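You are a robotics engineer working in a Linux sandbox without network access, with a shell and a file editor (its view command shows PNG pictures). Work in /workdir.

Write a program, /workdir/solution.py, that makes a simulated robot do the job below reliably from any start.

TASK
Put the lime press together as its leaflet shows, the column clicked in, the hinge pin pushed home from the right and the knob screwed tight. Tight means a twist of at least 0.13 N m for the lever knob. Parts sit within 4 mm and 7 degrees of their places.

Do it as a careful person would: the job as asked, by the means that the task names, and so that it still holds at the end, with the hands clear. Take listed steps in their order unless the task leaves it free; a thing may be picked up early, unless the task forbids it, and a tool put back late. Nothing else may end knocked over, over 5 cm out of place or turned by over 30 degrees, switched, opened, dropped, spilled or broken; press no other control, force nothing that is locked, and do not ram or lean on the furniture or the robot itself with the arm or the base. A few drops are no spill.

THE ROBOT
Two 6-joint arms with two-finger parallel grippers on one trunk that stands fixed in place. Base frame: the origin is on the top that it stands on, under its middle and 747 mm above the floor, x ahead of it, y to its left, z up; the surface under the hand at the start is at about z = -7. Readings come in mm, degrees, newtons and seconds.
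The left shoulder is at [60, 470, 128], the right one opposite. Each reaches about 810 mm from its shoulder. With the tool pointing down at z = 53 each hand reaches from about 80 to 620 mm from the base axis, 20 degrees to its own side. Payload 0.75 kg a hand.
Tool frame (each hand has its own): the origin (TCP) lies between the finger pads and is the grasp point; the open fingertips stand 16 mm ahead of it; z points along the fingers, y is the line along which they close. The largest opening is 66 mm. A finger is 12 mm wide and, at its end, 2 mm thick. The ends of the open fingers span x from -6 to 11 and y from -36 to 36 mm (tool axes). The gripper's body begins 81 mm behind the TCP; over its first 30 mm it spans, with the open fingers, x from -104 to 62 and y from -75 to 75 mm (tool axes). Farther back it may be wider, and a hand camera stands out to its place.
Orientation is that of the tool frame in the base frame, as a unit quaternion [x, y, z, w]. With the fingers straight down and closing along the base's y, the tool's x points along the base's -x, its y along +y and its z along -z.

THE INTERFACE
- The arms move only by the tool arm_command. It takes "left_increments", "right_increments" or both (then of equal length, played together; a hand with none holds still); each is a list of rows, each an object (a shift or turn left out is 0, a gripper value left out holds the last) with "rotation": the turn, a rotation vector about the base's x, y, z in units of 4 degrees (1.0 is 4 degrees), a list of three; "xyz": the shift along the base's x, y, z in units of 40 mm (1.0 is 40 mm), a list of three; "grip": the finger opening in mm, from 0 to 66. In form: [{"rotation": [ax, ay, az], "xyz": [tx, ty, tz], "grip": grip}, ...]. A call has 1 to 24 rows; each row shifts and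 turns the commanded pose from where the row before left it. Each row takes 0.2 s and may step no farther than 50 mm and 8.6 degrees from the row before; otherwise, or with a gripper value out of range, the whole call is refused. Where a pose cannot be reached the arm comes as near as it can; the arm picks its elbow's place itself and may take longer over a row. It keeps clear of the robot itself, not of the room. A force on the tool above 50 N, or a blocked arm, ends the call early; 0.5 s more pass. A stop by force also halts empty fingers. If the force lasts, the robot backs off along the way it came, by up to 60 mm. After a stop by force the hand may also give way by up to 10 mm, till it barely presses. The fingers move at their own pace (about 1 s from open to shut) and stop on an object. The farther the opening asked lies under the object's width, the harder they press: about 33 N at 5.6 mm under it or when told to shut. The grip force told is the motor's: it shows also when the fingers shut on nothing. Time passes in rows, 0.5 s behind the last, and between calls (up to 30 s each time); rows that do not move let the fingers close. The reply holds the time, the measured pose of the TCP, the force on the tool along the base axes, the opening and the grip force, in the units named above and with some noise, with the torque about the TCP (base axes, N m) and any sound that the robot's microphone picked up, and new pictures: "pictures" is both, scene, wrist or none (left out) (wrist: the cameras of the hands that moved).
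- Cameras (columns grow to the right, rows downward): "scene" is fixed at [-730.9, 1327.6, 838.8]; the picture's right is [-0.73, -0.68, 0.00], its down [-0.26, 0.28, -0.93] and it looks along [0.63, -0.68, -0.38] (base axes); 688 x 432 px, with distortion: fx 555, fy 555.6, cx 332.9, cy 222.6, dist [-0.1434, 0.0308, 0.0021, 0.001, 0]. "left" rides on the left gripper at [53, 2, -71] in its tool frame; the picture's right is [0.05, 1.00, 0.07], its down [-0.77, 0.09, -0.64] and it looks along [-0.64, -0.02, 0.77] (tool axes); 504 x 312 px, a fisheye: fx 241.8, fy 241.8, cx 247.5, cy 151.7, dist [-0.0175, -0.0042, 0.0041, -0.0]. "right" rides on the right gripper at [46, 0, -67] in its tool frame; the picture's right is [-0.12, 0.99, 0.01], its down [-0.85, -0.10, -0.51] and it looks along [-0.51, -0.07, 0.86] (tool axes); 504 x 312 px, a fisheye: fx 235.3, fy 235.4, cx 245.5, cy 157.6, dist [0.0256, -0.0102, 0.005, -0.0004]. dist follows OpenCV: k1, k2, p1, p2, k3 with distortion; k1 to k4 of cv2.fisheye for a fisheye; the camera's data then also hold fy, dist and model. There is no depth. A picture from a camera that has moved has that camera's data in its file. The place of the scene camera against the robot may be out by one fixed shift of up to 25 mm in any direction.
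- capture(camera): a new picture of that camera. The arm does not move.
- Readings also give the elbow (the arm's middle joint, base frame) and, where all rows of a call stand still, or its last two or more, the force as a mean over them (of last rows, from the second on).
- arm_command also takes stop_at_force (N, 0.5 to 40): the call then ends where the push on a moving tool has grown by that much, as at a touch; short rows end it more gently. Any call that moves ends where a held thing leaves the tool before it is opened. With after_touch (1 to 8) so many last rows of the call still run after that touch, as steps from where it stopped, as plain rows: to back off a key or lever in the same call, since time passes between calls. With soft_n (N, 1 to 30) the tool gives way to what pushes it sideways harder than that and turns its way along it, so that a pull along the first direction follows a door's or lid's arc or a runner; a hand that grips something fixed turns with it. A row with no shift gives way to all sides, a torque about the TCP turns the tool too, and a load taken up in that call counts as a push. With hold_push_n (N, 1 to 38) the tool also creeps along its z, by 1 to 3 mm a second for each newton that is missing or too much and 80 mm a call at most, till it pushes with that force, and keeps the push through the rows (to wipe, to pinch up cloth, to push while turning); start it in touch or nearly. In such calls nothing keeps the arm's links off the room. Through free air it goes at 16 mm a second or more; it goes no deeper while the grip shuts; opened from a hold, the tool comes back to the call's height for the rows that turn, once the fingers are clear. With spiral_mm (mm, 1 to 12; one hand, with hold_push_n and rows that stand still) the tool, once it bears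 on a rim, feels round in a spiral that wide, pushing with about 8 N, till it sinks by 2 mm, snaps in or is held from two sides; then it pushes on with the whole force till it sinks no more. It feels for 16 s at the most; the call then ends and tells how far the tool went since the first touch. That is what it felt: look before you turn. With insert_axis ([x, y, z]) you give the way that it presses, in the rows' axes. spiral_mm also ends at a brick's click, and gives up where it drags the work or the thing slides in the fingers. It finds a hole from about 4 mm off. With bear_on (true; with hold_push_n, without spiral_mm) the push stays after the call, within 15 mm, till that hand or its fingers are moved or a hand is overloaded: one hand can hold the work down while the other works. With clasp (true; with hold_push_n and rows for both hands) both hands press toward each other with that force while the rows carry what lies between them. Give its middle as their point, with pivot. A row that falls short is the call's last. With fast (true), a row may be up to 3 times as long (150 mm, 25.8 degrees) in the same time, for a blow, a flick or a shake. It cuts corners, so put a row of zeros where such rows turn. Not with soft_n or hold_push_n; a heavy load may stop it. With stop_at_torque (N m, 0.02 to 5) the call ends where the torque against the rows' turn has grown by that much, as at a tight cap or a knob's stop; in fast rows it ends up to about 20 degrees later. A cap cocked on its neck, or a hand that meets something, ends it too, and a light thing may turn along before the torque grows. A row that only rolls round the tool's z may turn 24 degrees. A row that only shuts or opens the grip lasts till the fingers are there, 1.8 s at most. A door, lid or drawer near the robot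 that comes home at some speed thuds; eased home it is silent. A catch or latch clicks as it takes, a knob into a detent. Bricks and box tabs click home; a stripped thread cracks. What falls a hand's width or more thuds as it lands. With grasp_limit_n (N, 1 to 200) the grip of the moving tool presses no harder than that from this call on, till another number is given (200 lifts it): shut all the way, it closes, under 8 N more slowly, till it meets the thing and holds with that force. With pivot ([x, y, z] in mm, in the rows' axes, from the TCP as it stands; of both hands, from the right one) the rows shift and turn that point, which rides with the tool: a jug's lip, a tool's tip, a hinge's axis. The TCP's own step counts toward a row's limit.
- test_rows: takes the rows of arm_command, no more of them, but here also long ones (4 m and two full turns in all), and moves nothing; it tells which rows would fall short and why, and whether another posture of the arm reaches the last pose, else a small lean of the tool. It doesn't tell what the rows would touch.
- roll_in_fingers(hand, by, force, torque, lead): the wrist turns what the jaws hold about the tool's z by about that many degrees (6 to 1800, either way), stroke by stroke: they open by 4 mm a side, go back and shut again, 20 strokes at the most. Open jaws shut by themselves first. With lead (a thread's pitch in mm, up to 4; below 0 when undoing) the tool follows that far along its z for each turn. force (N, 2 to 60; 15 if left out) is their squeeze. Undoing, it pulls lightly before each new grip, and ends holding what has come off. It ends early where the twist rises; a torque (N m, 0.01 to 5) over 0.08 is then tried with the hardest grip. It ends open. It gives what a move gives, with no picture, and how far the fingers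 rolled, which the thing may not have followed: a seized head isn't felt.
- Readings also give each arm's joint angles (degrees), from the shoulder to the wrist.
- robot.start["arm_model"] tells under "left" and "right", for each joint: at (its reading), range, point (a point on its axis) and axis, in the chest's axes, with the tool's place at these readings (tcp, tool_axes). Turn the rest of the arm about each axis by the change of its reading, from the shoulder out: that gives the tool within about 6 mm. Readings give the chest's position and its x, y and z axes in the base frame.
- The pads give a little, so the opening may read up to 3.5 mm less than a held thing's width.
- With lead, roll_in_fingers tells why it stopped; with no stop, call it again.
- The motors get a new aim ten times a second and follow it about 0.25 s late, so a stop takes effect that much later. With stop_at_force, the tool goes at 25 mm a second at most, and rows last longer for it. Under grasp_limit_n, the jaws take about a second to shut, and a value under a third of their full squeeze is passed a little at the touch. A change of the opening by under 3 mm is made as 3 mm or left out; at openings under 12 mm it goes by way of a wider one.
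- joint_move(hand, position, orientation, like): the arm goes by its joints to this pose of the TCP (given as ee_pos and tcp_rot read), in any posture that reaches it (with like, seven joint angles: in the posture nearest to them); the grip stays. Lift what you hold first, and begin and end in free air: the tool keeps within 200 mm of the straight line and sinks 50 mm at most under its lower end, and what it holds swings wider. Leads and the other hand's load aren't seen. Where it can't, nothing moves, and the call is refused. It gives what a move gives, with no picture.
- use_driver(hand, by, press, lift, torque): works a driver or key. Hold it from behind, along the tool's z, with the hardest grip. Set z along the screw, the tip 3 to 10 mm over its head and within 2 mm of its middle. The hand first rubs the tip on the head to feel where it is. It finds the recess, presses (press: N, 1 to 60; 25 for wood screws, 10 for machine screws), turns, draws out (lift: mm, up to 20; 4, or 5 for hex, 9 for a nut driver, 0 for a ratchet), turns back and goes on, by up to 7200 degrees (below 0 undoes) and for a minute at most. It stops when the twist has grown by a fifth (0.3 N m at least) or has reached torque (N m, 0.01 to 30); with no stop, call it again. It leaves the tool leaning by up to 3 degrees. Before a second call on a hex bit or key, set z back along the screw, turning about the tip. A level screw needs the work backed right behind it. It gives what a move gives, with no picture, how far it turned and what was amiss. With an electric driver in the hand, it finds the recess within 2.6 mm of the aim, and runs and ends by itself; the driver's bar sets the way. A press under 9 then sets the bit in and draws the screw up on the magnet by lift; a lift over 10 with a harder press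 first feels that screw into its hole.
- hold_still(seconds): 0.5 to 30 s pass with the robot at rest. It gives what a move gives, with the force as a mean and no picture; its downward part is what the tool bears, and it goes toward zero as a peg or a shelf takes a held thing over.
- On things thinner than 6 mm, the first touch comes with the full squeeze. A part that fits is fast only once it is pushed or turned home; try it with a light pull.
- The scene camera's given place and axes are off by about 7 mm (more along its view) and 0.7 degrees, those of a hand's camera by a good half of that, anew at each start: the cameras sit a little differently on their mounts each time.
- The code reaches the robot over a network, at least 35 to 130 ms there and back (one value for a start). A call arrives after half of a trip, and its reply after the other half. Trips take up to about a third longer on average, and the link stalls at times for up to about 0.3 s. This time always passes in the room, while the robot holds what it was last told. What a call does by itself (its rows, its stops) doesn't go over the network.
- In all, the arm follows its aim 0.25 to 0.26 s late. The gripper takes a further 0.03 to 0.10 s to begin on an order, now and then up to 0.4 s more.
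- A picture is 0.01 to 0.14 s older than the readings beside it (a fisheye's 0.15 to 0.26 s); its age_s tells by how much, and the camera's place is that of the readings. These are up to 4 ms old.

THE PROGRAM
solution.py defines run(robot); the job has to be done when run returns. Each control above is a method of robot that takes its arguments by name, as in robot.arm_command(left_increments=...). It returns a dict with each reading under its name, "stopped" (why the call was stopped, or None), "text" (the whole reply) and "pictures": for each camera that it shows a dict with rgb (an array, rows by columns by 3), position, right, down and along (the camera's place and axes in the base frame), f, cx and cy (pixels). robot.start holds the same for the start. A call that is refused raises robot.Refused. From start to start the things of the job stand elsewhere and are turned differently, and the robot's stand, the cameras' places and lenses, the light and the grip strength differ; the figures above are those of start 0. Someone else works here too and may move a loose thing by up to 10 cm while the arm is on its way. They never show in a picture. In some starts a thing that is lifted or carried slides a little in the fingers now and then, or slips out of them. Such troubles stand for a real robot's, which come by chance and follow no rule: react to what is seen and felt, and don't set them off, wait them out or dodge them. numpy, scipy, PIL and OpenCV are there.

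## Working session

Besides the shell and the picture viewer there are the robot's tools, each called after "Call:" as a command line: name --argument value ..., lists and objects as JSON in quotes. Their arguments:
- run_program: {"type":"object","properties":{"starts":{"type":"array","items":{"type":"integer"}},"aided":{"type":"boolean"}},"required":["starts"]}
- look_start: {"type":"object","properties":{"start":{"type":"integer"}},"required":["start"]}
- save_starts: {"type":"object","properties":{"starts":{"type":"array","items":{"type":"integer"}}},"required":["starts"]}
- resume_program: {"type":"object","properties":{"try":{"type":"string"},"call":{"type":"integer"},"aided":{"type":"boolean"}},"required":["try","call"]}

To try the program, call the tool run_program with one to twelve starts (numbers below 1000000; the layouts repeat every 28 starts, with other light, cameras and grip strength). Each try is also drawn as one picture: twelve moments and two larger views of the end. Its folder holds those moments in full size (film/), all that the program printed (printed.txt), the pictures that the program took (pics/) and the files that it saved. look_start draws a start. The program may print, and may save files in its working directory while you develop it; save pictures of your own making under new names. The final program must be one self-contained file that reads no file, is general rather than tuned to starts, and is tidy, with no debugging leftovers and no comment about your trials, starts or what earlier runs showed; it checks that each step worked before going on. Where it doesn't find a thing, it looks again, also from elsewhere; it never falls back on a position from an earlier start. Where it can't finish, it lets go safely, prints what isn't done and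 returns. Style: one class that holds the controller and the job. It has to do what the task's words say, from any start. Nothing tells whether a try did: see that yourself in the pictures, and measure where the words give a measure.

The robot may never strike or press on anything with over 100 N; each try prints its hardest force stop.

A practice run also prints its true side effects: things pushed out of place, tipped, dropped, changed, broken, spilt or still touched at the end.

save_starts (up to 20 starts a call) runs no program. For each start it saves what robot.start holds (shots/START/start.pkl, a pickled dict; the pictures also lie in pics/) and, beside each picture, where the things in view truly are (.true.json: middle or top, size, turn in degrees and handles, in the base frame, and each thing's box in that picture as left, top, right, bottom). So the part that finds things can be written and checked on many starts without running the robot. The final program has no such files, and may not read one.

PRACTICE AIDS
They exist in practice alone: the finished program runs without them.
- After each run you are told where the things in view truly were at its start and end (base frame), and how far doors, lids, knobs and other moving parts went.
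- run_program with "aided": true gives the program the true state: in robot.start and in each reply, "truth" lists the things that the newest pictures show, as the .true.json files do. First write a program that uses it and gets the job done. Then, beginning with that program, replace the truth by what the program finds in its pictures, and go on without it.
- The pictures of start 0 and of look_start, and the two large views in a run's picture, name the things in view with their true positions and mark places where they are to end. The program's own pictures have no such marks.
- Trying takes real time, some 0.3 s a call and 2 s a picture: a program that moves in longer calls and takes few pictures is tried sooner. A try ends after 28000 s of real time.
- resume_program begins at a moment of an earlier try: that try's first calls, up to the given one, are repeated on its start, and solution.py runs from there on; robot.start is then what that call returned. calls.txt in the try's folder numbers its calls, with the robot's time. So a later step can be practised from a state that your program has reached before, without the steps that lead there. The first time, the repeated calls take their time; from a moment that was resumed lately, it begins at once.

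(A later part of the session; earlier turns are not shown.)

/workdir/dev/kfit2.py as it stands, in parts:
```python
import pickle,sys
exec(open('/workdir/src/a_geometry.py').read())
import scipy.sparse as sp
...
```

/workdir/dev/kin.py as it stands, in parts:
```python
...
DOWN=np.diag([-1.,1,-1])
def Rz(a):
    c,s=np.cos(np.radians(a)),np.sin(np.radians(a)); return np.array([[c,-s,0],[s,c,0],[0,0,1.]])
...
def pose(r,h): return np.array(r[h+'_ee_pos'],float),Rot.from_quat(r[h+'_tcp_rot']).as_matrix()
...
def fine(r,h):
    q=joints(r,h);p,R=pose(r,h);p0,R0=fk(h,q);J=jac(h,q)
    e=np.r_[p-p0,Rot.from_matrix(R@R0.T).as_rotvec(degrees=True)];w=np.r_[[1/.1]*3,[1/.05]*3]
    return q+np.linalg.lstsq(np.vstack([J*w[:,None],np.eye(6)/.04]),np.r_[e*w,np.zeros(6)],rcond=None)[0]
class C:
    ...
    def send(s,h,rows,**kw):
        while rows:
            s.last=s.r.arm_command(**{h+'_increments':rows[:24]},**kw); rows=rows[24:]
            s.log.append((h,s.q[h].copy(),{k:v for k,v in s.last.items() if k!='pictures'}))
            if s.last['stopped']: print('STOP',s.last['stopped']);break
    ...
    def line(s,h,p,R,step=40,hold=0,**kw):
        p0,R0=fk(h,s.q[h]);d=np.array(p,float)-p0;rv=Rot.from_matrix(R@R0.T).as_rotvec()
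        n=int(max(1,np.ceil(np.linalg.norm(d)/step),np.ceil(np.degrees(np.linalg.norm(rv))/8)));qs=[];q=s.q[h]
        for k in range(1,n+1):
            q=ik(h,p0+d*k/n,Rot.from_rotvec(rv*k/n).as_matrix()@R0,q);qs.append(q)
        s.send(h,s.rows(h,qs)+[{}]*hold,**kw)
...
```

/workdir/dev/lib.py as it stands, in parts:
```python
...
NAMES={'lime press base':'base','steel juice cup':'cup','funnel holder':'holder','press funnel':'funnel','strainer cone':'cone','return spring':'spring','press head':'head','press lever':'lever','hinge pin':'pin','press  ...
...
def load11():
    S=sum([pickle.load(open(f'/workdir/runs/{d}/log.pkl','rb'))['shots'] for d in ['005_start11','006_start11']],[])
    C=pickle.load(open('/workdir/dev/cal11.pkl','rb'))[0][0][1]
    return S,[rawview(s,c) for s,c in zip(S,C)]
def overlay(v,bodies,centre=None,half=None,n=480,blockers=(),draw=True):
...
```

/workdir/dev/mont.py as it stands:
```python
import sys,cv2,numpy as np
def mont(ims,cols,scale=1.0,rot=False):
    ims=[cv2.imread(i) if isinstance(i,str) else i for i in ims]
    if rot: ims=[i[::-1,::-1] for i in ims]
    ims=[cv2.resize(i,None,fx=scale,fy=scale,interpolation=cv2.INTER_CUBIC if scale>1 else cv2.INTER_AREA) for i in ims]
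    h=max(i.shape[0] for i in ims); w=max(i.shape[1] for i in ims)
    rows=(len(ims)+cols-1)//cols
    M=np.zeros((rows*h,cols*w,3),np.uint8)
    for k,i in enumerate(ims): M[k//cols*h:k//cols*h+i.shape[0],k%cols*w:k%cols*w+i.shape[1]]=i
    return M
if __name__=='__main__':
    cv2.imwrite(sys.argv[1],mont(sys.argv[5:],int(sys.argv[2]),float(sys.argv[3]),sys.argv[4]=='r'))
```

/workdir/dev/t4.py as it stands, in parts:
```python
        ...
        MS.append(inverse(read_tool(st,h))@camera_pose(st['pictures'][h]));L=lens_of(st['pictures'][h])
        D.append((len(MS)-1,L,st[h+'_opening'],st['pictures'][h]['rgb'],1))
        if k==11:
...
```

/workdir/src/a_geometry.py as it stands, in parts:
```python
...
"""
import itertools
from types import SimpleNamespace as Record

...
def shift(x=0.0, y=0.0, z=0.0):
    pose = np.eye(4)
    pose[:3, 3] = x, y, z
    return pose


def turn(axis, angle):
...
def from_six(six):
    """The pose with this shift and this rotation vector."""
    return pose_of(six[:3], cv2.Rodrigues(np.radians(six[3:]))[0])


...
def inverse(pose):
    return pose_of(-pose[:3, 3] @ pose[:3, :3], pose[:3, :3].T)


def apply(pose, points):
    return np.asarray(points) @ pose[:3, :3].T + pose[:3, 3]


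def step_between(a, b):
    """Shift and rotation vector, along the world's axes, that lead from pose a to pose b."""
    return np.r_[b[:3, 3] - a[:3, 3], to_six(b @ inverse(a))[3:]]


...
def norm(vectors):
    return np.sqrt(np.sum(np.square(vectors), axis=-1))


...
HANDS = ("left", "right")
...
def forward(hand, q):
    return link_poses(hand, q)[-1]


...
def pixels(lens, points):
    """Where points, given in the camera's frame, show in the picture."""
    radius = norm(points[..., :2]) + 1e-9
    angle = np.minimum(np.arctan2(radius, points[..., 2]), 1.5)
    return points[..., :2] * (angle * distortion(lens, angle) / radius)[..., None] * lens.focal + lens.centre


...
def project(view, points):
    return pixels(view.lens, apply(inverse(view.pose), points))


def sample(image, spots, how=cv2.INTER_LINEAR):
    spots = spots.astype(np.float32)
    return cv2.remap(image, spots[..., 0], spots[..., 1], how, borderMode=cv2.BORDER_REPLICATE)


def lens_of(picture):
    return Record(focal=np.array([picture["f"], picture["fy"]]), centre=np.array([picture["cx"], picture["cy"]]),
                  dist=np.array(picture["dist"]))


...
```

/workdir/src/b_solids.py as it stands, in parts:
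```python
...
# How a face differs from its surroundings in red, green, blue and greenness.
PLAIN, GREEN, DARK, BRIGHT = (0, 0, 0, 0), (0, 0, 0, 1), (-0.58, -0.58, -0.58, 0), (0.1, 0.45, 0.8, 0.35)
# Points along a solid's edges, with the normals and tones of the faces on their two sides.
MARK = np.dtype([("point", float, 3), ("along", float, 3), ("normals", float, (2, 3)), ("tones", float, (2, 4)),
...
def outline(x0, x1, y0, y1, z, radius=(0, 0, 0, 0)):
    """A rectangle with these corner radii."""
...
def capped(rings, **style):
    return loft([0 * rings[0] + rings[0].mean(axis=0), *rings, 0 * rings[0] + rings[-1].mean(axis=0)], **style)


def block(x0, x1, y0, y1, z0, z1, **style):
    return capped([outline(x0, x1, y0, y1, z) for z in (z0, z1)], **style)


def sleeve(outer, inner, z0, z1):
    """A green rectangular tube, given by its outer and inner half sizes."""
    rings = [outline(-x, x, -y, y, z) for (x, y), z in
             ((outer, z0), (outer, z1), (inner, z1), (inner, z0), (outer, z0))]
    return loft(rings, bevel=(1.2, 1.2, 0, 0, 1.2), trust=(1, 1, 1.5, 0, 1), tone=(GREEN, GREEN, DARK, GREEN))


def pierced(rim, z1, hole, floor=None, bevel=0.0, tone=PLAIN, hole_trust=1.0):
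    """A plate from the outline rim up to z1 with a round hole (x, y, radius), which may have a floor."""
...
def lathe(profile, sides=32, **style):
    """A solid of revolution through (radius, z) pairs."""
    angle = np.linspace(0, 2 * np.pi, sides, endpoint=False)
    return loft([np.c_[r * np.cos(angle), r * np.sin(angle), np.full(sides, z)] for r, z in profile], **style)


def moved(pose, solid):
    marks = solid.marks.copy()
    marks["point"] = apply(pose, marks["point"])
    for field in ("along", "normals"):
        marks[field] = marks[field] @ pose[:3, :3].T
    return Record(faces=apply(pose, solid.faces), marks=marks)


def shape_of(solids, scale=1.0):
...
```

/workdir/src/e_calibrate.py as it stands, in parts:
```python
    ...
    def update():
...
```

View /tmp/a.png

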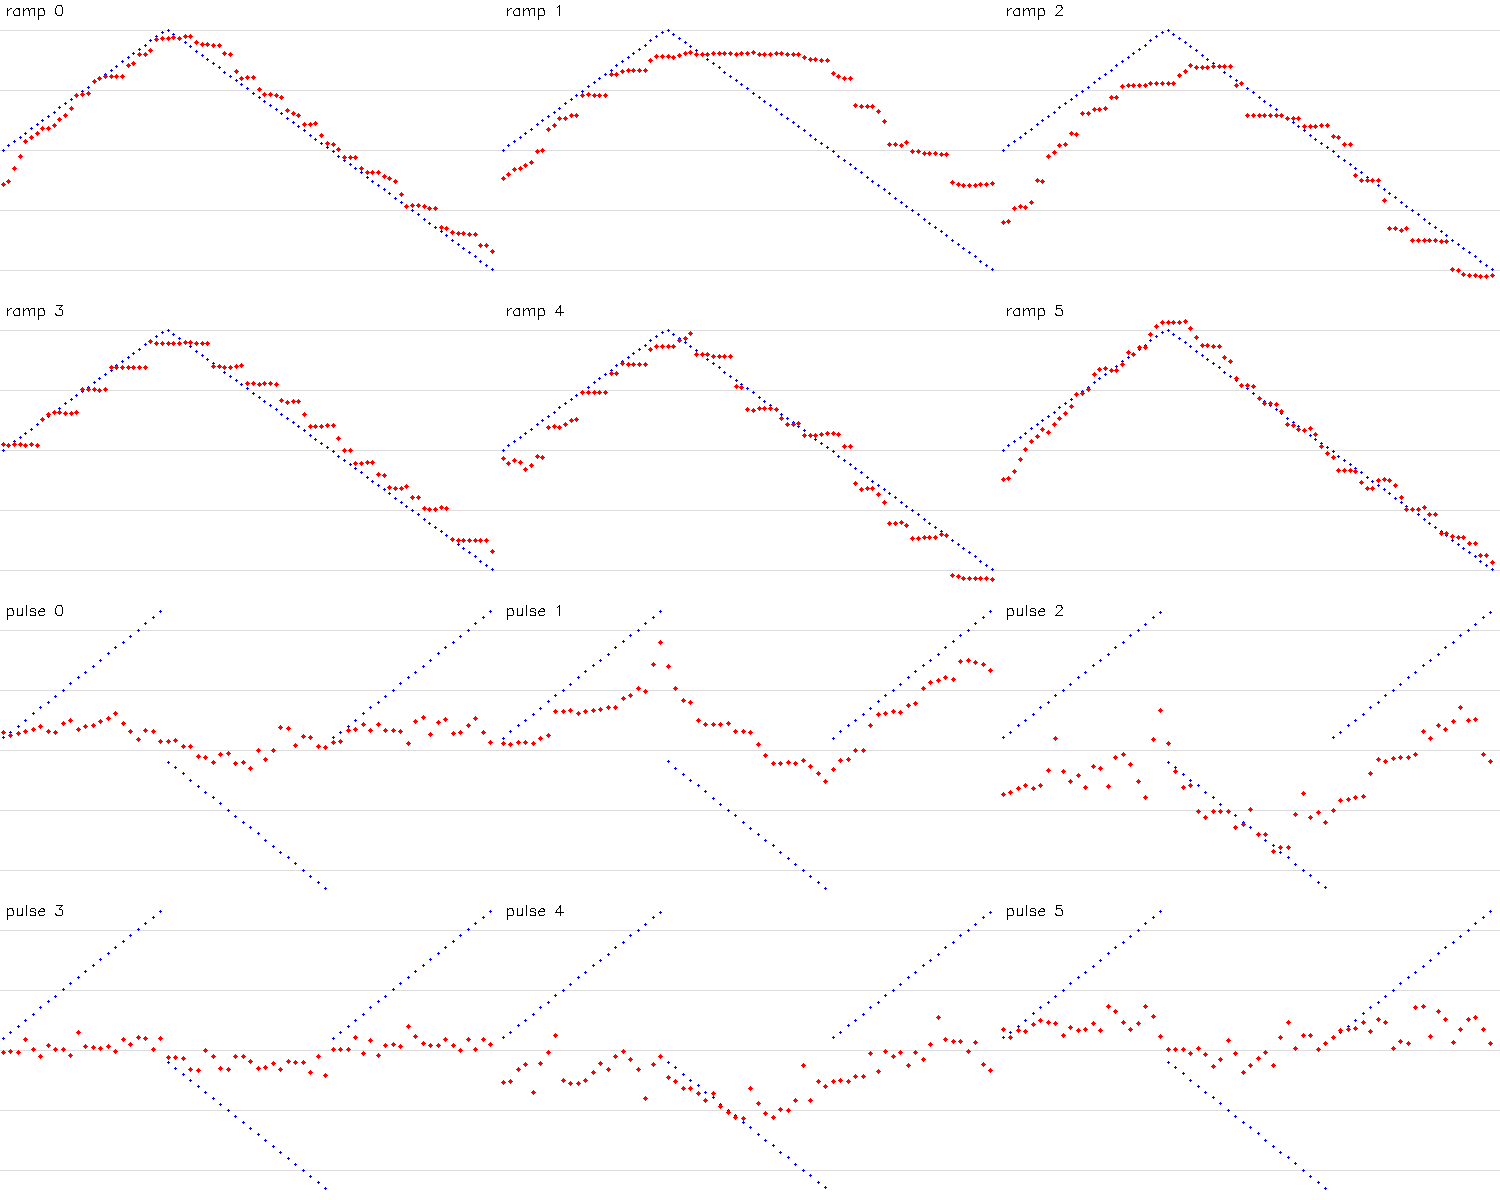

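```bash
cd /workdir && cat > solution.py <<'E'
import sys; sys.path.insert(0,'/workdir/dev')
from kin import *
def run(robot):
    c=C(robot);h='right';out=[];R=Rz(20)@DOWN
    def rec(tag): out.append((tag,c.q[h].copy(),fine(c.last,h),c.last['time'],c.last[h+'_force']))
    for k,p in enumerate([(300,-130,240),(350,-200,200),(300,-130,240),(350,-200,200),(300,-130,240),(350,-200,200)]):
        p=np.array(p,float);c.line(h,p,R);rec('go')
        for i in range(10):
            if k<2: c.send(h,[{}]);rec('still')
            elif k<4: c.line(h,p+[0,0,.02*(i%2==0)],R);rec('tiny')
            else: c.send(h,[{}]*6);rec('still6')
    p=np.array([300,-130,240.]);c.line(h,p,R,hold=5);rec('go')
    for d,n in [((.25,0,0),25),((-.25,0,0),25),((0,.25,0),25),((0,-.25,0),25),((0,0,-1),30),((0,0,1),30)]:
        for i in range(n): p=p+d;c.line(h,p,R);rec('ramp')
    pickle.dump(out,open('id.pkl','wb'))
E
cat > dev/t5.py <<'E'
from lib import *
o=pickle.load(open(sorted(glob.glob('/workdir/runs/*/id.pkl'))[-1],'rb'));ims=[]
E=np.array([step_between(forward('right',c),forward('right',m)) for t,c,m,_,_ in o]);Q=np.array([m-c for t,c,m,_,_ in o]);n=len(o)
P=np.array([forward('right',m)[:3,3]-[300,-130,240] for t,c,m,_,_ in o])
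for D,k in((E[:,:3],25),(P,15),(Q[:,:3],70),(Q[:,3:],70)):
    im=np.full((280,1500,3),255,np.uint8)
    for g in range(-9,10): cv2.line(im,(0,140-k*g),(1500,140-k*g),(220,220,220) if g else (0,0,0))
    for i in [0,11,22,33,44,55,66,92,117,142,167,197]: cv2.line(im,(int(i*1490/n),0),(int(i*1490/n),300),(200,200,200))
    for j in range(3):
        for i in range(n): cv2.circle(im,(int(i*1490/n)+3,int(140-k*D[i,j])),2,[(0,0,255),(0,170,0),(255,0,0)][j],-1)
    ims.append(im)
cv2.imwrite('/tmp/a.png',np.vstack(ims))
E
```

```text
(no output)
```

Call:
run_program --starts '[11]' --aided true

```text
start 11: the program ran to its end; ended at 197 s after 227 calls; force stops 0; side effects: none; picture: runs/009_start11/film.png
truly, at the start (base frame, mm): lime press base middle [389.0, -45.0, 41.0], turned -79.0 degrees; steel juice cup middle [293.0, -190.0, 23.0], turned -162.0 degrees; funnel holder middle [457.0, -256.0, 11.0], turned 59.0 degrees; press funnel middle [196.0, 153.0, 17.0], turned 29.0 degrees; strainer cone middle [145.0, -266.0, 15.0], turned -95.0 degrees; return spring middle [306.0, -319.0, 20.0], turned 159.0 degrees; press head middle [375.0, -429.0, 14.0], turned 59.0 degrees; press lever middle [523.0, -79.0, 22.0], turned 1.0 degrees; hinge pin middle [439.0, 142.0, 17.0], turned 28.0 degrees; press column middle [487.0, 185.0, 91.0], turned 90.0 degrees; lever knob middle [220.0, -84.0, 12.0], turned 132.0 degrees; blue clay cup middle [441.0, 467.0, 25.0], turned -77.0 degrees; green clay cup middle [307.0, 441.0, 25.0], turned -119.0 degrees; yellow clay cup middle [257.0, 530.0, 25.0], turned -116.0 degrees; deck rest middle [422.0, 696.0, 4.0], turned -76.0 degrees; tasting carrier leaflet middle [649.0, 712.0, 139.0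], turned -90.0 degrees
truly, at the end (base frame, mm): lime press base middle [389.0, -45.0, 41.0], turned -79.0 degrees; steel juice cup middle [293.0, -190.0, 23.0], turned -162.0 degrees; funnel holder middle [457.0, -256.0, 11.0], turned 59.0 degrees; press funnel middle [196.0, 153.0, 17.0], turned 29.0 degrees; strainer cone middle [145.0, -266.0, 15.0], turned -95.0 degrees; return spring middle [306.0, -319.0, 20.0], turned 159.0 degrees; press head middle [375.0, -429.0, 14.0], turned 59.0 degrees; press lever middle [523.0, -79.0, 22.0], turned 1.0 degrees; hinge pin middle [439.0, 142.0, 17.0], turned 28.0 degrees; press column middle [487.0, 185.0, 91.0], turned 90.0 degrees; lever knob middle [220.0, -84.0, 12.0], turned 132.0 degrees; blue clay cup middle [441.0, 467.0, 25.0], turned -77.0 degrees; green clay cup middle [307.0, 441.0, 25.0], turned -119.0 degrees; yellow clay cup middle [257.0, 530.0, 25.0], turned -116.0 degrees; deck rest middle [422.0, 696.0, 4.0], turned -76.0 degrees; press parts rack middle [417.0, 145.0, 18.0], turned -90.0 degrees
```

```bash
cd /workdir/dev && python3 t5.py
```

```text
(no output)
```

View /tmp/a.png

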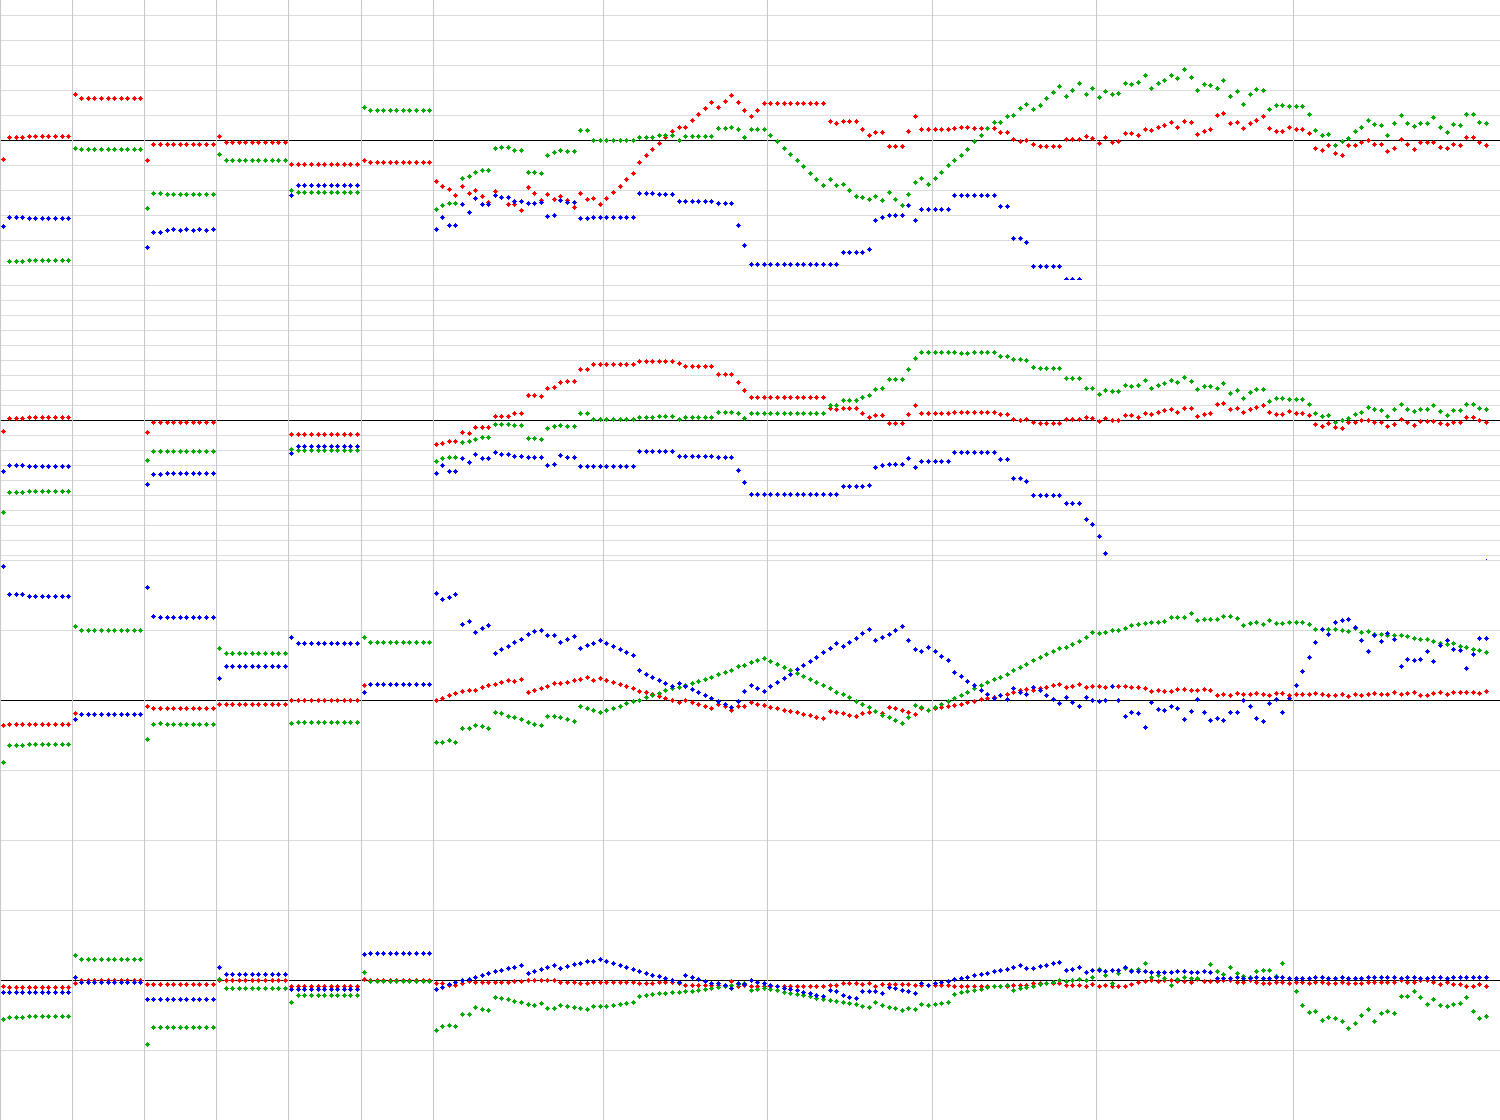

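```bash
cd /workdir/dev && cat > t5.py <<'E'
from lib import *
S,V=load11();c=[]
P=np.array([[0,-30,z] for z in range(0,700,50)],float)
for i,v in enumerate(V):
    u=project(v,P);n=sample(v.clear,u[None],cv2.INTER_NEAREST)[0].sum();c.append((n,i))
ims=[];used=[]
for n,i in sorted(c)[::-1]:
    v=V[i]
    if any(norm(v.pose[:3,3]-V[j].pose[:3,3])<130 for j in used): continue
    used.append(i);v.rgb=(255*(v.rgb/255.)**.6).astype(np.uint8)
    for z in range(0,700,100):
        u=project(v,np.array([0,0,z],float));cv2.circle(v.rgb,(int(u[0]),int(u[1])),2,(255,0,0),-1)
    im=overlay(v,[],n=756);cv2.putText(im,f'{i} {v.pose[:3,3].round()}',(250,20),0,.6,(0,0,255));ims.append(im)
    if len(used)==6:break
cv2.imwrite('/tmp/a.png',mont(ims,2))
E
python3 t5.py
```

```text
(no output)
```

View /tmp/a.png

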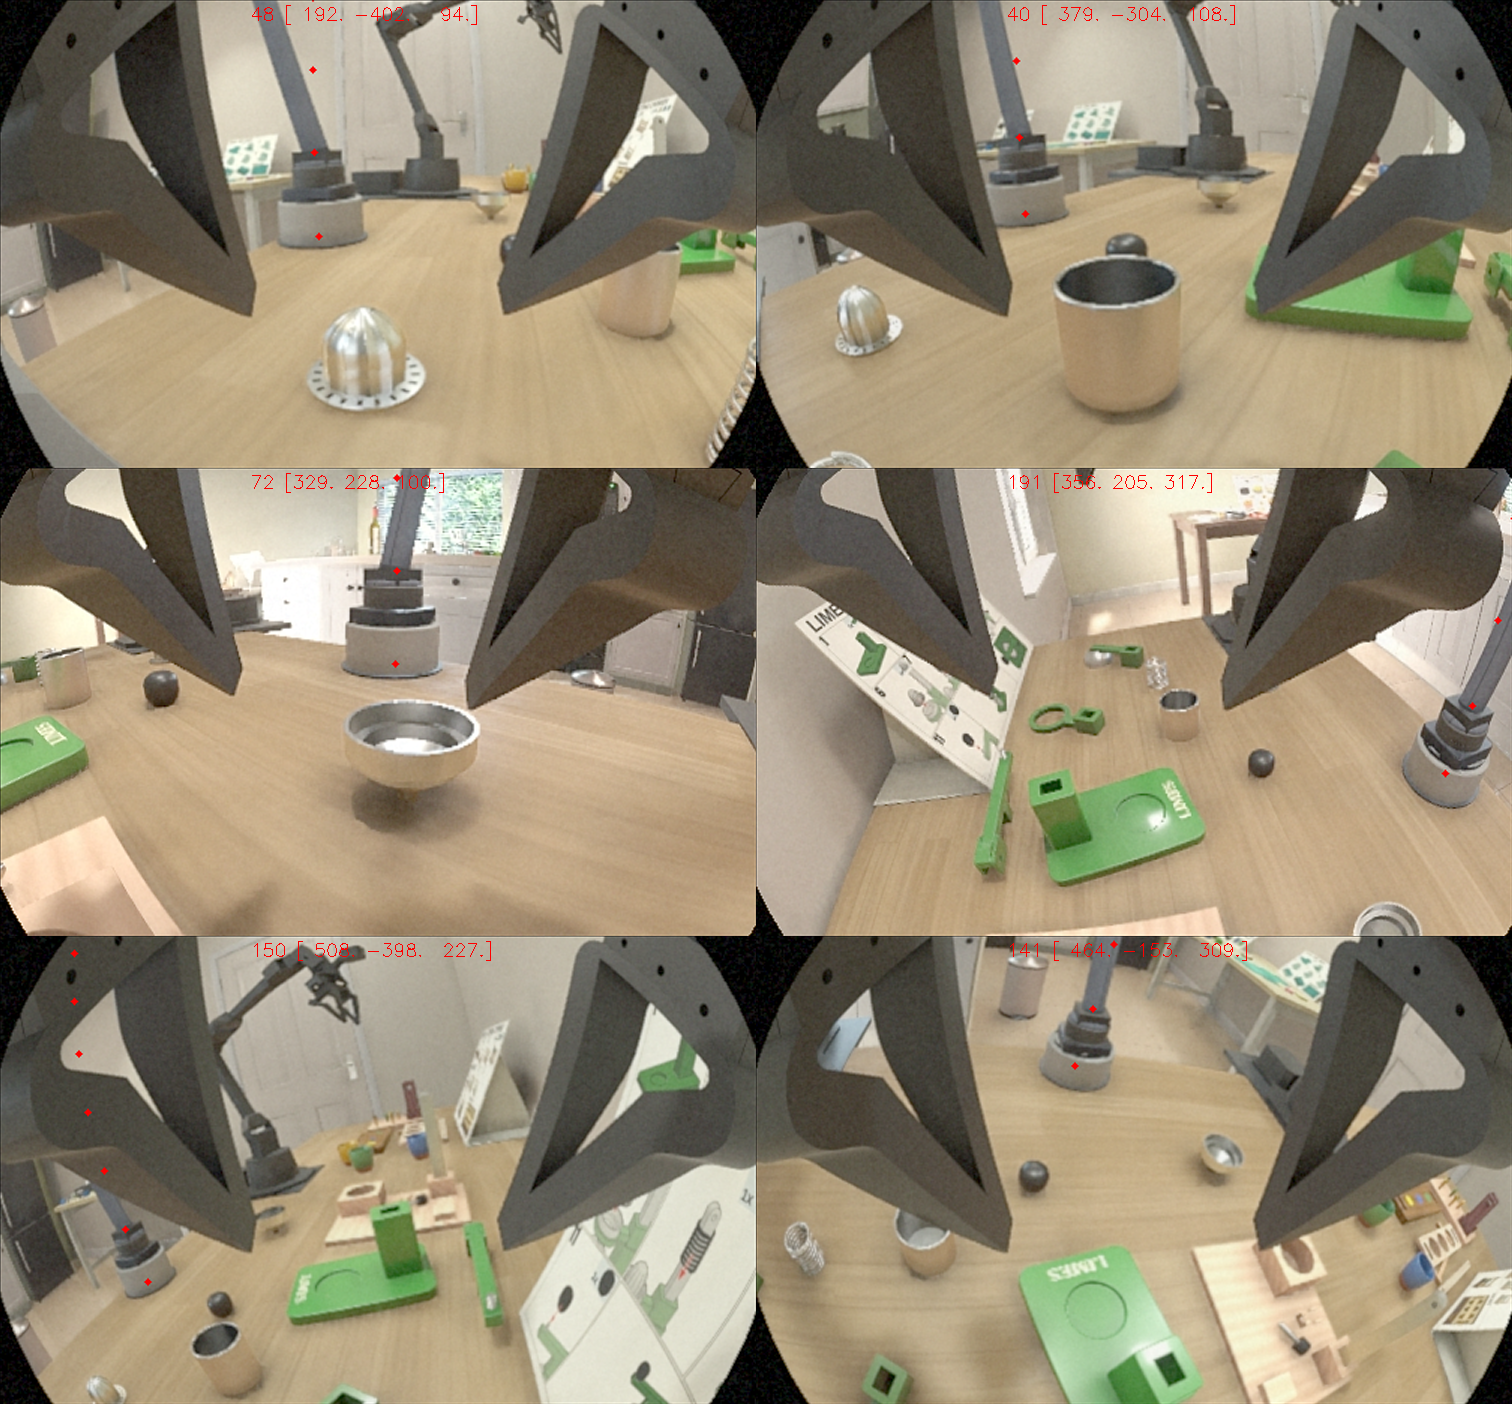

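```bash
cd /workdir/dev && cat >> lib.py <<'E'
def truth_of(k):
    T={}
    for f in glob.glob(f'/workdir/shots/{k}/pics/*.true.json'):
        for t in json.load(open(f))['things']: T[NAMES.get(t['name'],t['name'])]=t
    return T
E
cat > t5.py <<'E'
from lib import *
def foot(n,t):
    sx,sy=np.array(t['size'][:2])/2
    if abs(sx-sy)<1.5: a=np.radians(np.arange(0,360,10));P=np.c_[sx*np.cos(a),sx*np.sin(a),0*a]
    else: o=outline(-sx,sx,-sy,sy,0);P=np.concatenate([np.linspace(a,b,30) for a,b in zip(o,np.roll(o,1,0))])
    return apply(shift(*t['centre'][:2])@turn('z',t['yaw']),P)
from collections import Counter;C=Counter()
for k in range(28):
    T=truth_of(k);own=[n for n in T if n in NAMES.values() and n!='rack'];oth=[n for n in T if n not in NAMES.values()];C.update(oth)
    d=sorted((norm(foot(a,T[a])[:,None]-foot(b,T[b])).min().round(),a,b) for a in own for b in oth)
    L=[T[n] for n in oth if 'lime' in n]
    print(k,round(T['base']['size'][1]/160,2),*([L[0]['centre'][:2],L[0]['size'],L[0]['yaw']] if L else []),[f"{a}-{b.split()[0]} {x:.0f}" for x,a,b in d if x<70])
print(C)
E
python3 t5.py
```

```text
0 1.04 []
1 0.96 [563.0, -352.0] [413.0, 189.0, 261.0] -98.0 ['holder-lime 43', 'cone-lime 55', 'pin-green 69']
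2 1.02 [675.0, -312.0] [427.0, 196.0, 270.0] -86.0 ['base-lime 38']
3 1.01 [533.0, -368.0] [445.0, 204.0, 281.0] -95.0 ['holder-lime 24', 'head-lime 29', 'lever-lime 60']
4 1.04 [561.0, -386.0] [428.0, 196.0, 270.0] -97.0 ['head-lime 22', 'holder-lime 51']
5 0.94 []
6 1.0 [561.0, -326.0] [423.0, 194.0, 267.0] -91.0 ['base-lime 39', 'head-lime 66']
7 1.02 [607.0, -357.0] [391.0, 179.0, 247.0] -89.0 ['head-lime 15', 'holder-lime 27']
8 0.96 [612.0, -295.0] [454.0, 208.0, 287.0] -93.0 ['holder-lime 68']
9 1.04 []
10 0.93 [600.0, -414.0] [444.0, 204.0, 281.0] -94.0 ['cone-lime 17', 'holder-lime 23']
11 1.0 []
12 0.95 [634.0, -386.0] [421.0, 193.0, 266.0] -90.0 ['holder-lime 27', 'head-lime 57']
13 0.97 []
14 1.04 [612.0, -333.0] [447.0, 205.0, 282.0] -95.0 ['holder-lime 45', 'lever-lime 57']
15 0.94 [529.0, -272.0] [448.0, 206.0, 283.0] -92.0 ['base-lime 53']
16 0.95 [662.0, -372.0] [409.0, 187.0, 258.0] -79.0 []
17 1.04 [621.0, -297.0] [423.0, 194.0, 267.0] -92.0 ['holder-lime 52']
18 1.04 [655.0, -331.0] [449.0, 206.0, 284.0] -85.0 ['lever-green 25', 'head-lime 33', 'holder-lime 33', 'base-lime 66']
19 1.07 []
20 0.98 [628.0, -373.0] [404.0, 185.0, 255.0] -91.0 ['head-lime 38', 'base-lime 63']
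21 0.95 [605.0, -311.0] [400.0, 183.0, 253.0] -90.0 ['holder-lime 24', 'base-lime 34']
22 1.02 [671.0, -304.0] [399.0, 183.0, 252.0] -83.0 ['lever-lime 34', 'holder-lime 37']
23 0.98 [650.0, -271.0] [441.0, 202.0, 279.0] -91.0 ['holder-lime 68']
24 0.99 [665.0, -265.0] [454.0, 208.0, 286.0] -88.0 ['head-lime 27']
25 1.06 []
26 1.02 []
27 1.03 [669.0, -213.0] [416.0, 191.0, 263.0] -85.0 ['spring-lime 30', 'holder-lime 63', 'funnel-lime 66']
Counter({'green clay cup': 25, 'lime press leaflet': 20, 'yellow clay cup': 12, 'blue clay cup': 10, 'deck rest': 10, 'tasting carrier leaflet': 8})
```

```bash
cd /workdir && cat > src/c_parts.py <<'E'


# ---------------------------------------------------------------- the parts of the press

# Each part's frame has z = 0 where the part stands.  The press's x points to its front, its y to the pin's head.
BOWL_X, TOWER_TOP, COLUMN_LENGTH, HOLE_Z, STUD_X, PIN_RADIUS, CHEEK_Y = 75.0, 85.7, 166.0, 156.0, 150.0, 8.8, 11.4
RACK_TOP = 10.0
COLUMN_IN_RACK, FUNNEL_IN_RACK = shift(-70.6, -40.6, RACK_TOP), shift(61.6, -37.4, 14.0)
SEATS = {"column": shift(z=55.7), "cup": shift(BOWL_X, 0, 11.7), "holder": shift(z=TOWER_TOP),
         "funnel": shift(BOWL_X, 0, 69.5), "cone": shift(BOWL_X, 0, 97.5), "spring": shift(z=111.7),
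         "head": shift(z=155.7), "lever": shift(z=187.7),
         "pin": shift(0, CHEEK_Y, 211.7 - PIN_RADIUS) @ turn("z", -90), "knob": shift(STUD_X, 0, 224.7)}
ROUND = ("cup", "funnel", "cone", "spring", "knob")


@functools.cache
def solids():
    green, upright = {"bevel": 1.2, "tone": GREEN}, turn("x", 90)
    lying = shift(z=PIN_RADIUS) @ turn("y", 90)
    roof = np.array([(-13, 33), (14, 33), (14, 37), (0, 41.5), (-13, 37)])
    return {
        "base": [pierced(outline(-29.6, 129.7, -54.8, 54.8, 2, [14] * 4), 14.3, (BOWL_X, 0, 27.4), 11.7,
                         hole_trust=0.3, **green),
                 sleeve((20.45, 17.5), (10.25, 7.4), 14.3, TOWER_TOP)],
        "column": [moved(upright, pierced(outline(-10, 10, 0, COLUMN_LENGTH, -7, (9.9, 9.9, 0, 0)), 7,
                                          (0, HOLE_Z, 3.25)))],
        "cup": [lathe([(0, 0), (25.5, 0), (25.5, 49.5), (23.7, 49.5), (23.7, 1.5), (0, 1.5)],
                      tone=(PLAIN, PLAIN, BRIGHT, DARK, PLAIN), trust=(0, 0.7, 1, 1.5, 0, 0))],
        "holder": [sleeve((17.6, 14.75), (10.4, 7.55), 0, 26), block(16.6, 44, -8.9, 8.9, 0, 10, **green),
                   moved(shift(BOWL_X), lathe([(33.9, 0), (33.9, 9.8), (24.85, 9.8), (24.85, 0), (33.9, 0)],
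                                              **green))],
        "funnel": [lathe([(2.6, 0), (4.7, 0), (4.7, 5.5), (24, 19.5), (24, 26), (29.4, 26), (29.4, 37.8),
                          (27.5, 37.8), (27.5, 28), (22, 28), (22, 20.4), (2.6, 7), (2.6, 0)],
                         tone=[PLAIN] * 6 + [BRIGHT, DARK, BRIGHT, DARK, BRIGHT, DARK])],
        "cone": [lathe([(0, 0), (26.2, 0), (26.2, 1.3), (18.3, 1.3), (18.2, 10), (16.5, 17), (13.5, 23), (9.5, 28),
                        (5, 32), (0, 35.3)], tone=BRIGHT, trust=(1, 1, 1, 0, 1, 1, 1, 1, 1, 1))],
        "spring": [lathe([(15.4, 0), (15.4, 44), (13.3, 44), (13.3, 0), (15.4, 0)], bevel=1,
                         tone=(BRIGHT, BRIGHT, PLAIN, PLAIN), trust=(1, 1, 0.3, 0, 1))],
        "head": [sleeve((17.6, 14.75), (10.4, 7.55), 0, 32), block(16.6, 84, -9, 9, 24.3, 32, **green),
                 moved(shift(BOWL_X), lathe([(0, 0), (27.7, 0), (27.5, 5), (26.5, 10), (24.5, 15), (21, 19), (15, 22),
                                             (9, 24.5), (0, 25)], trust=0.6))],
        "lever": [*(moved(upright, pierced(outline(-12.2, 24, 11.6, 37, y, [4] * 4), y + 3.8, (0, 24, 3.3),
                                           tone=GREEN)) for y in (-CHEEK_Y, CHEEK_Y - 3.8)),
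                  moved(upright, capped([np.c_[roof, np.full(5, y)] for y in (-7.6, 7.6)], tone=GREEN)),
                  block(14, 158.5, -7.4, 7.4, 25, 37, **green), block(67.5, 84, -7.1, 7.1, 0, 25, **green),
                  moved(shift(STUD_X), lathe([(0, 37), (4, 37), (4, 49), (0, 49)], 16))],
        "pin": [moved(lying, lathe([(0, -13.7), (PIN_RADIUS, -13.7), (PIN_RADIUS, 0), (0, 0)], 24, tone=BLACK)),
                moved(lying, lathe([(0, 0), (2.9, 0), (2.9, 28), (1.6, 32), (0, 32)], 16))],
        "knob": [lathe([(0, 0), (9.4, 0), (12.3, 4), (14.9, 9), (15.6, 14), (15.6, 19), (13.9, 24), (11, 26.8),
                        (6, 29), (0, 29.5)], tone=BLACK)],
        "rack": [block(-104.6, 104.6, -74.7, 74.7, 0, RACK_TOP),
                 pierced(outline(27.8, 95.4, -71.3, -3.4, RACK_TOP), 40, (61.6, -37.4, 25.4)),
                 block(-91.6, -50.1, -58.6, -22.7, RACK_TOP, 39.5), block(-97, -56, 27.3, 62.6, RACK_TOP, 20),
                 block(-19, -1, -30, -22, RACK_TOP, 19)],
        "leaflet": [moved(turn("y", -54), block(0, 330, -212, 212, -2, 0, tone=BRIGHT))],
    }


# ---------------------------------------------------------------- the robot's own shape

# Pieces are given by two rectangles (x0, x1, y0, y1, z); a finger's y counts from its pad.
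FINGER = (((-22.7, 20, 5.6, 27.6, -42), (-2.3, 7.5, 0, 1.8, 16)),
          ((-27, 29, 6, 34, -62), (-23, 27, 5.6, 30, -42)), ((-18, 20, 4, 34, -78), (-20, 22, 4, 34, -62)))


def piece(lower, upper):
    return np.array([outline(*lower), outline(*upper)])


def finger_pieces(opening):
    pieces = [piece(*ends) + (0, opening / 2, 0) for ends in FINGER]
    return [side for corners in pieces for side in (corners, corners[:, ::-1] * (1, -1, 1))]


def fingertips(opening):
    """The edges of the fingers that stand out against the room for the hand's own camera."""
    root = [(19.1, 27.6, -42), (-22.7, 27.6, -42), (-22.7, 5.65, -42), (23, 5.65, -42)]
    tip = [(7.7, 1.8, 16), (-2.3, 1.8, 16), (-2.3, 0.05, 16), (7.3, 0.05, 16)]
    corners = np.array([0.8 * np.array(root) + 0.2 * np.array(tip), tip]) + (0, opening / 2, 0)
    return shape_of([capped(list(side), tone=BLACK, trust=(0, 0, 1, 1))
                     for side in (corners, corners[:, ::-1] * (1, -1, 1))])


def clear_of_fingers(lens, mount, opening, size):
    """The mask of the pixels that show the room."""
    spots = np.dstack(np.meshgrid(np.arange(size[1]), np.arange(size[0])))
    clear = (norm(spots - lens.centre) < 0.515 * size[1]).astype(np.uint8)
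    clear[[0, -1]] = clear[:, [0, -1]] = 0
    for lower, upper in finger_pieces(opening):
        rings = pixels(lens, apply(inverse(mount), np.linspace(lower, upper, 6)))
        for pair in zip(rings, rings[1:]):
            cv2.fillConvexPoly(clear, cv2.convexHull(np.concatenate(pair).round().astype(np.int32)), 0)
    return cv2.erode(clear, cv2.getStructuringElement(cv2.MORPH_ELLIPSE, (7, 7)))
E
python3 - <<'E'
import re
p='/workdir/src/a_geometry.py';s=open(p).read();s=s.replace("import itertools\n","import functools\nimport itertools\n");open(p,'w').write(s)
p='/workdir/src/b_solids.py';s=open(p).read()
s=s.replace("""PLAIN, GREEN, DARK, BRIGHT = (0, 0, 0, 0), (0, 0, 0, 1), (-0.58, -0.58, -0.58, 0), (0.1, 0.45, 0.8, 0.35)
""","""PLAIN, GREEN, BRIGHT = (0, 0, 0, 0), (0, 0, 0, 1), (0.1, 0.45, 0.8, 0.35)
BLACK, DARK = (-0.65, -0.6, -0.45, 0), (-0.58, -0.58, -0.58, 0)
""");open(p,'w').write(s)
E
cd dev && cat >> lib.py <<'E'
def true11():
    S,V=load11();o,MT=pickle.load(open('/workdir/dev/cal11.pkl','rb'));o=o[0][0]
    for s,v in zip(S,V):
        i=12*HANDS.index(v.hand);v.clear=clear_of_fingers(v.lens,MT[v.hand]@from_six(o[i+6:i+12]),s['read'][v.hand+'_opening'],v.rgb.shape)
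    return S,V
def masked(v):
    im=(255*(v.rgb[...,::-1]/255.)**.6).astype(np.uint8).copy();cv2.drawContours(im,cv2.findContours(v.clear,cv2.RETR_LIST,1)[0],-1,(255,0,255));return im
E
cat > t5.py <<'E'
from lib import *
S,V=true11()
cv2.imwrite('/tmp/a.png',mont([masked(v) for v in [V[48],V[72],V[191],V[150]]+[v for v in V if v.tag=='f']],3))
for k in range(0,28,2):
    st=pickle.load(open(f'/workdir/shots/{k}/start.pkl','rb'))
    for h in HANDS:
        p=st['pictures'][h];L=lens_of(p);sp=np.dstack(np.meshgrid(np.arange(504),np.arange(312)));r=norm(sp-L.centre)[:110];g=p['rgb'].mean(2)[:110]
        pr=np.array([g[(r>a)&(r<a+2)].mean() for a in range(240,284,2)]);i=np.argmin(np.diff(pr));print(242+2*i,round((242+2*i)/L.focal[0],3),round(np.diff(pr)[i]),end=' | ')
E
python3 t5.py
```

```text
266 1.1 -104 | 270 1.147 -94 | 274 1.047 -67 | 262 1.065 -66 | 278 1.119 -92 | 280 1.15 -157 | 274 1.122 -82 | 264 1.149 -102 | 264 1.165 -55 | 266 1.061 -100 | 264 1.129 -58 | 268 1.084 -151 | 264 1.084 -98 | 258 1.116 -96 | 266 1.093 -103 | 270 1.117 -147 | 266 1.101 -57 | 264 1.103 -91 | 274 1.117 -60 | 268 1.13 -93 | 258 1.076 -81 | 274 1.06 -3 | 280 1.147 -83 | 260 1.113 -117 | 270 1.13 -60 | 276 1.074 -84 | 280 1.063 -105 | 274 1.108 -133 | 
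```

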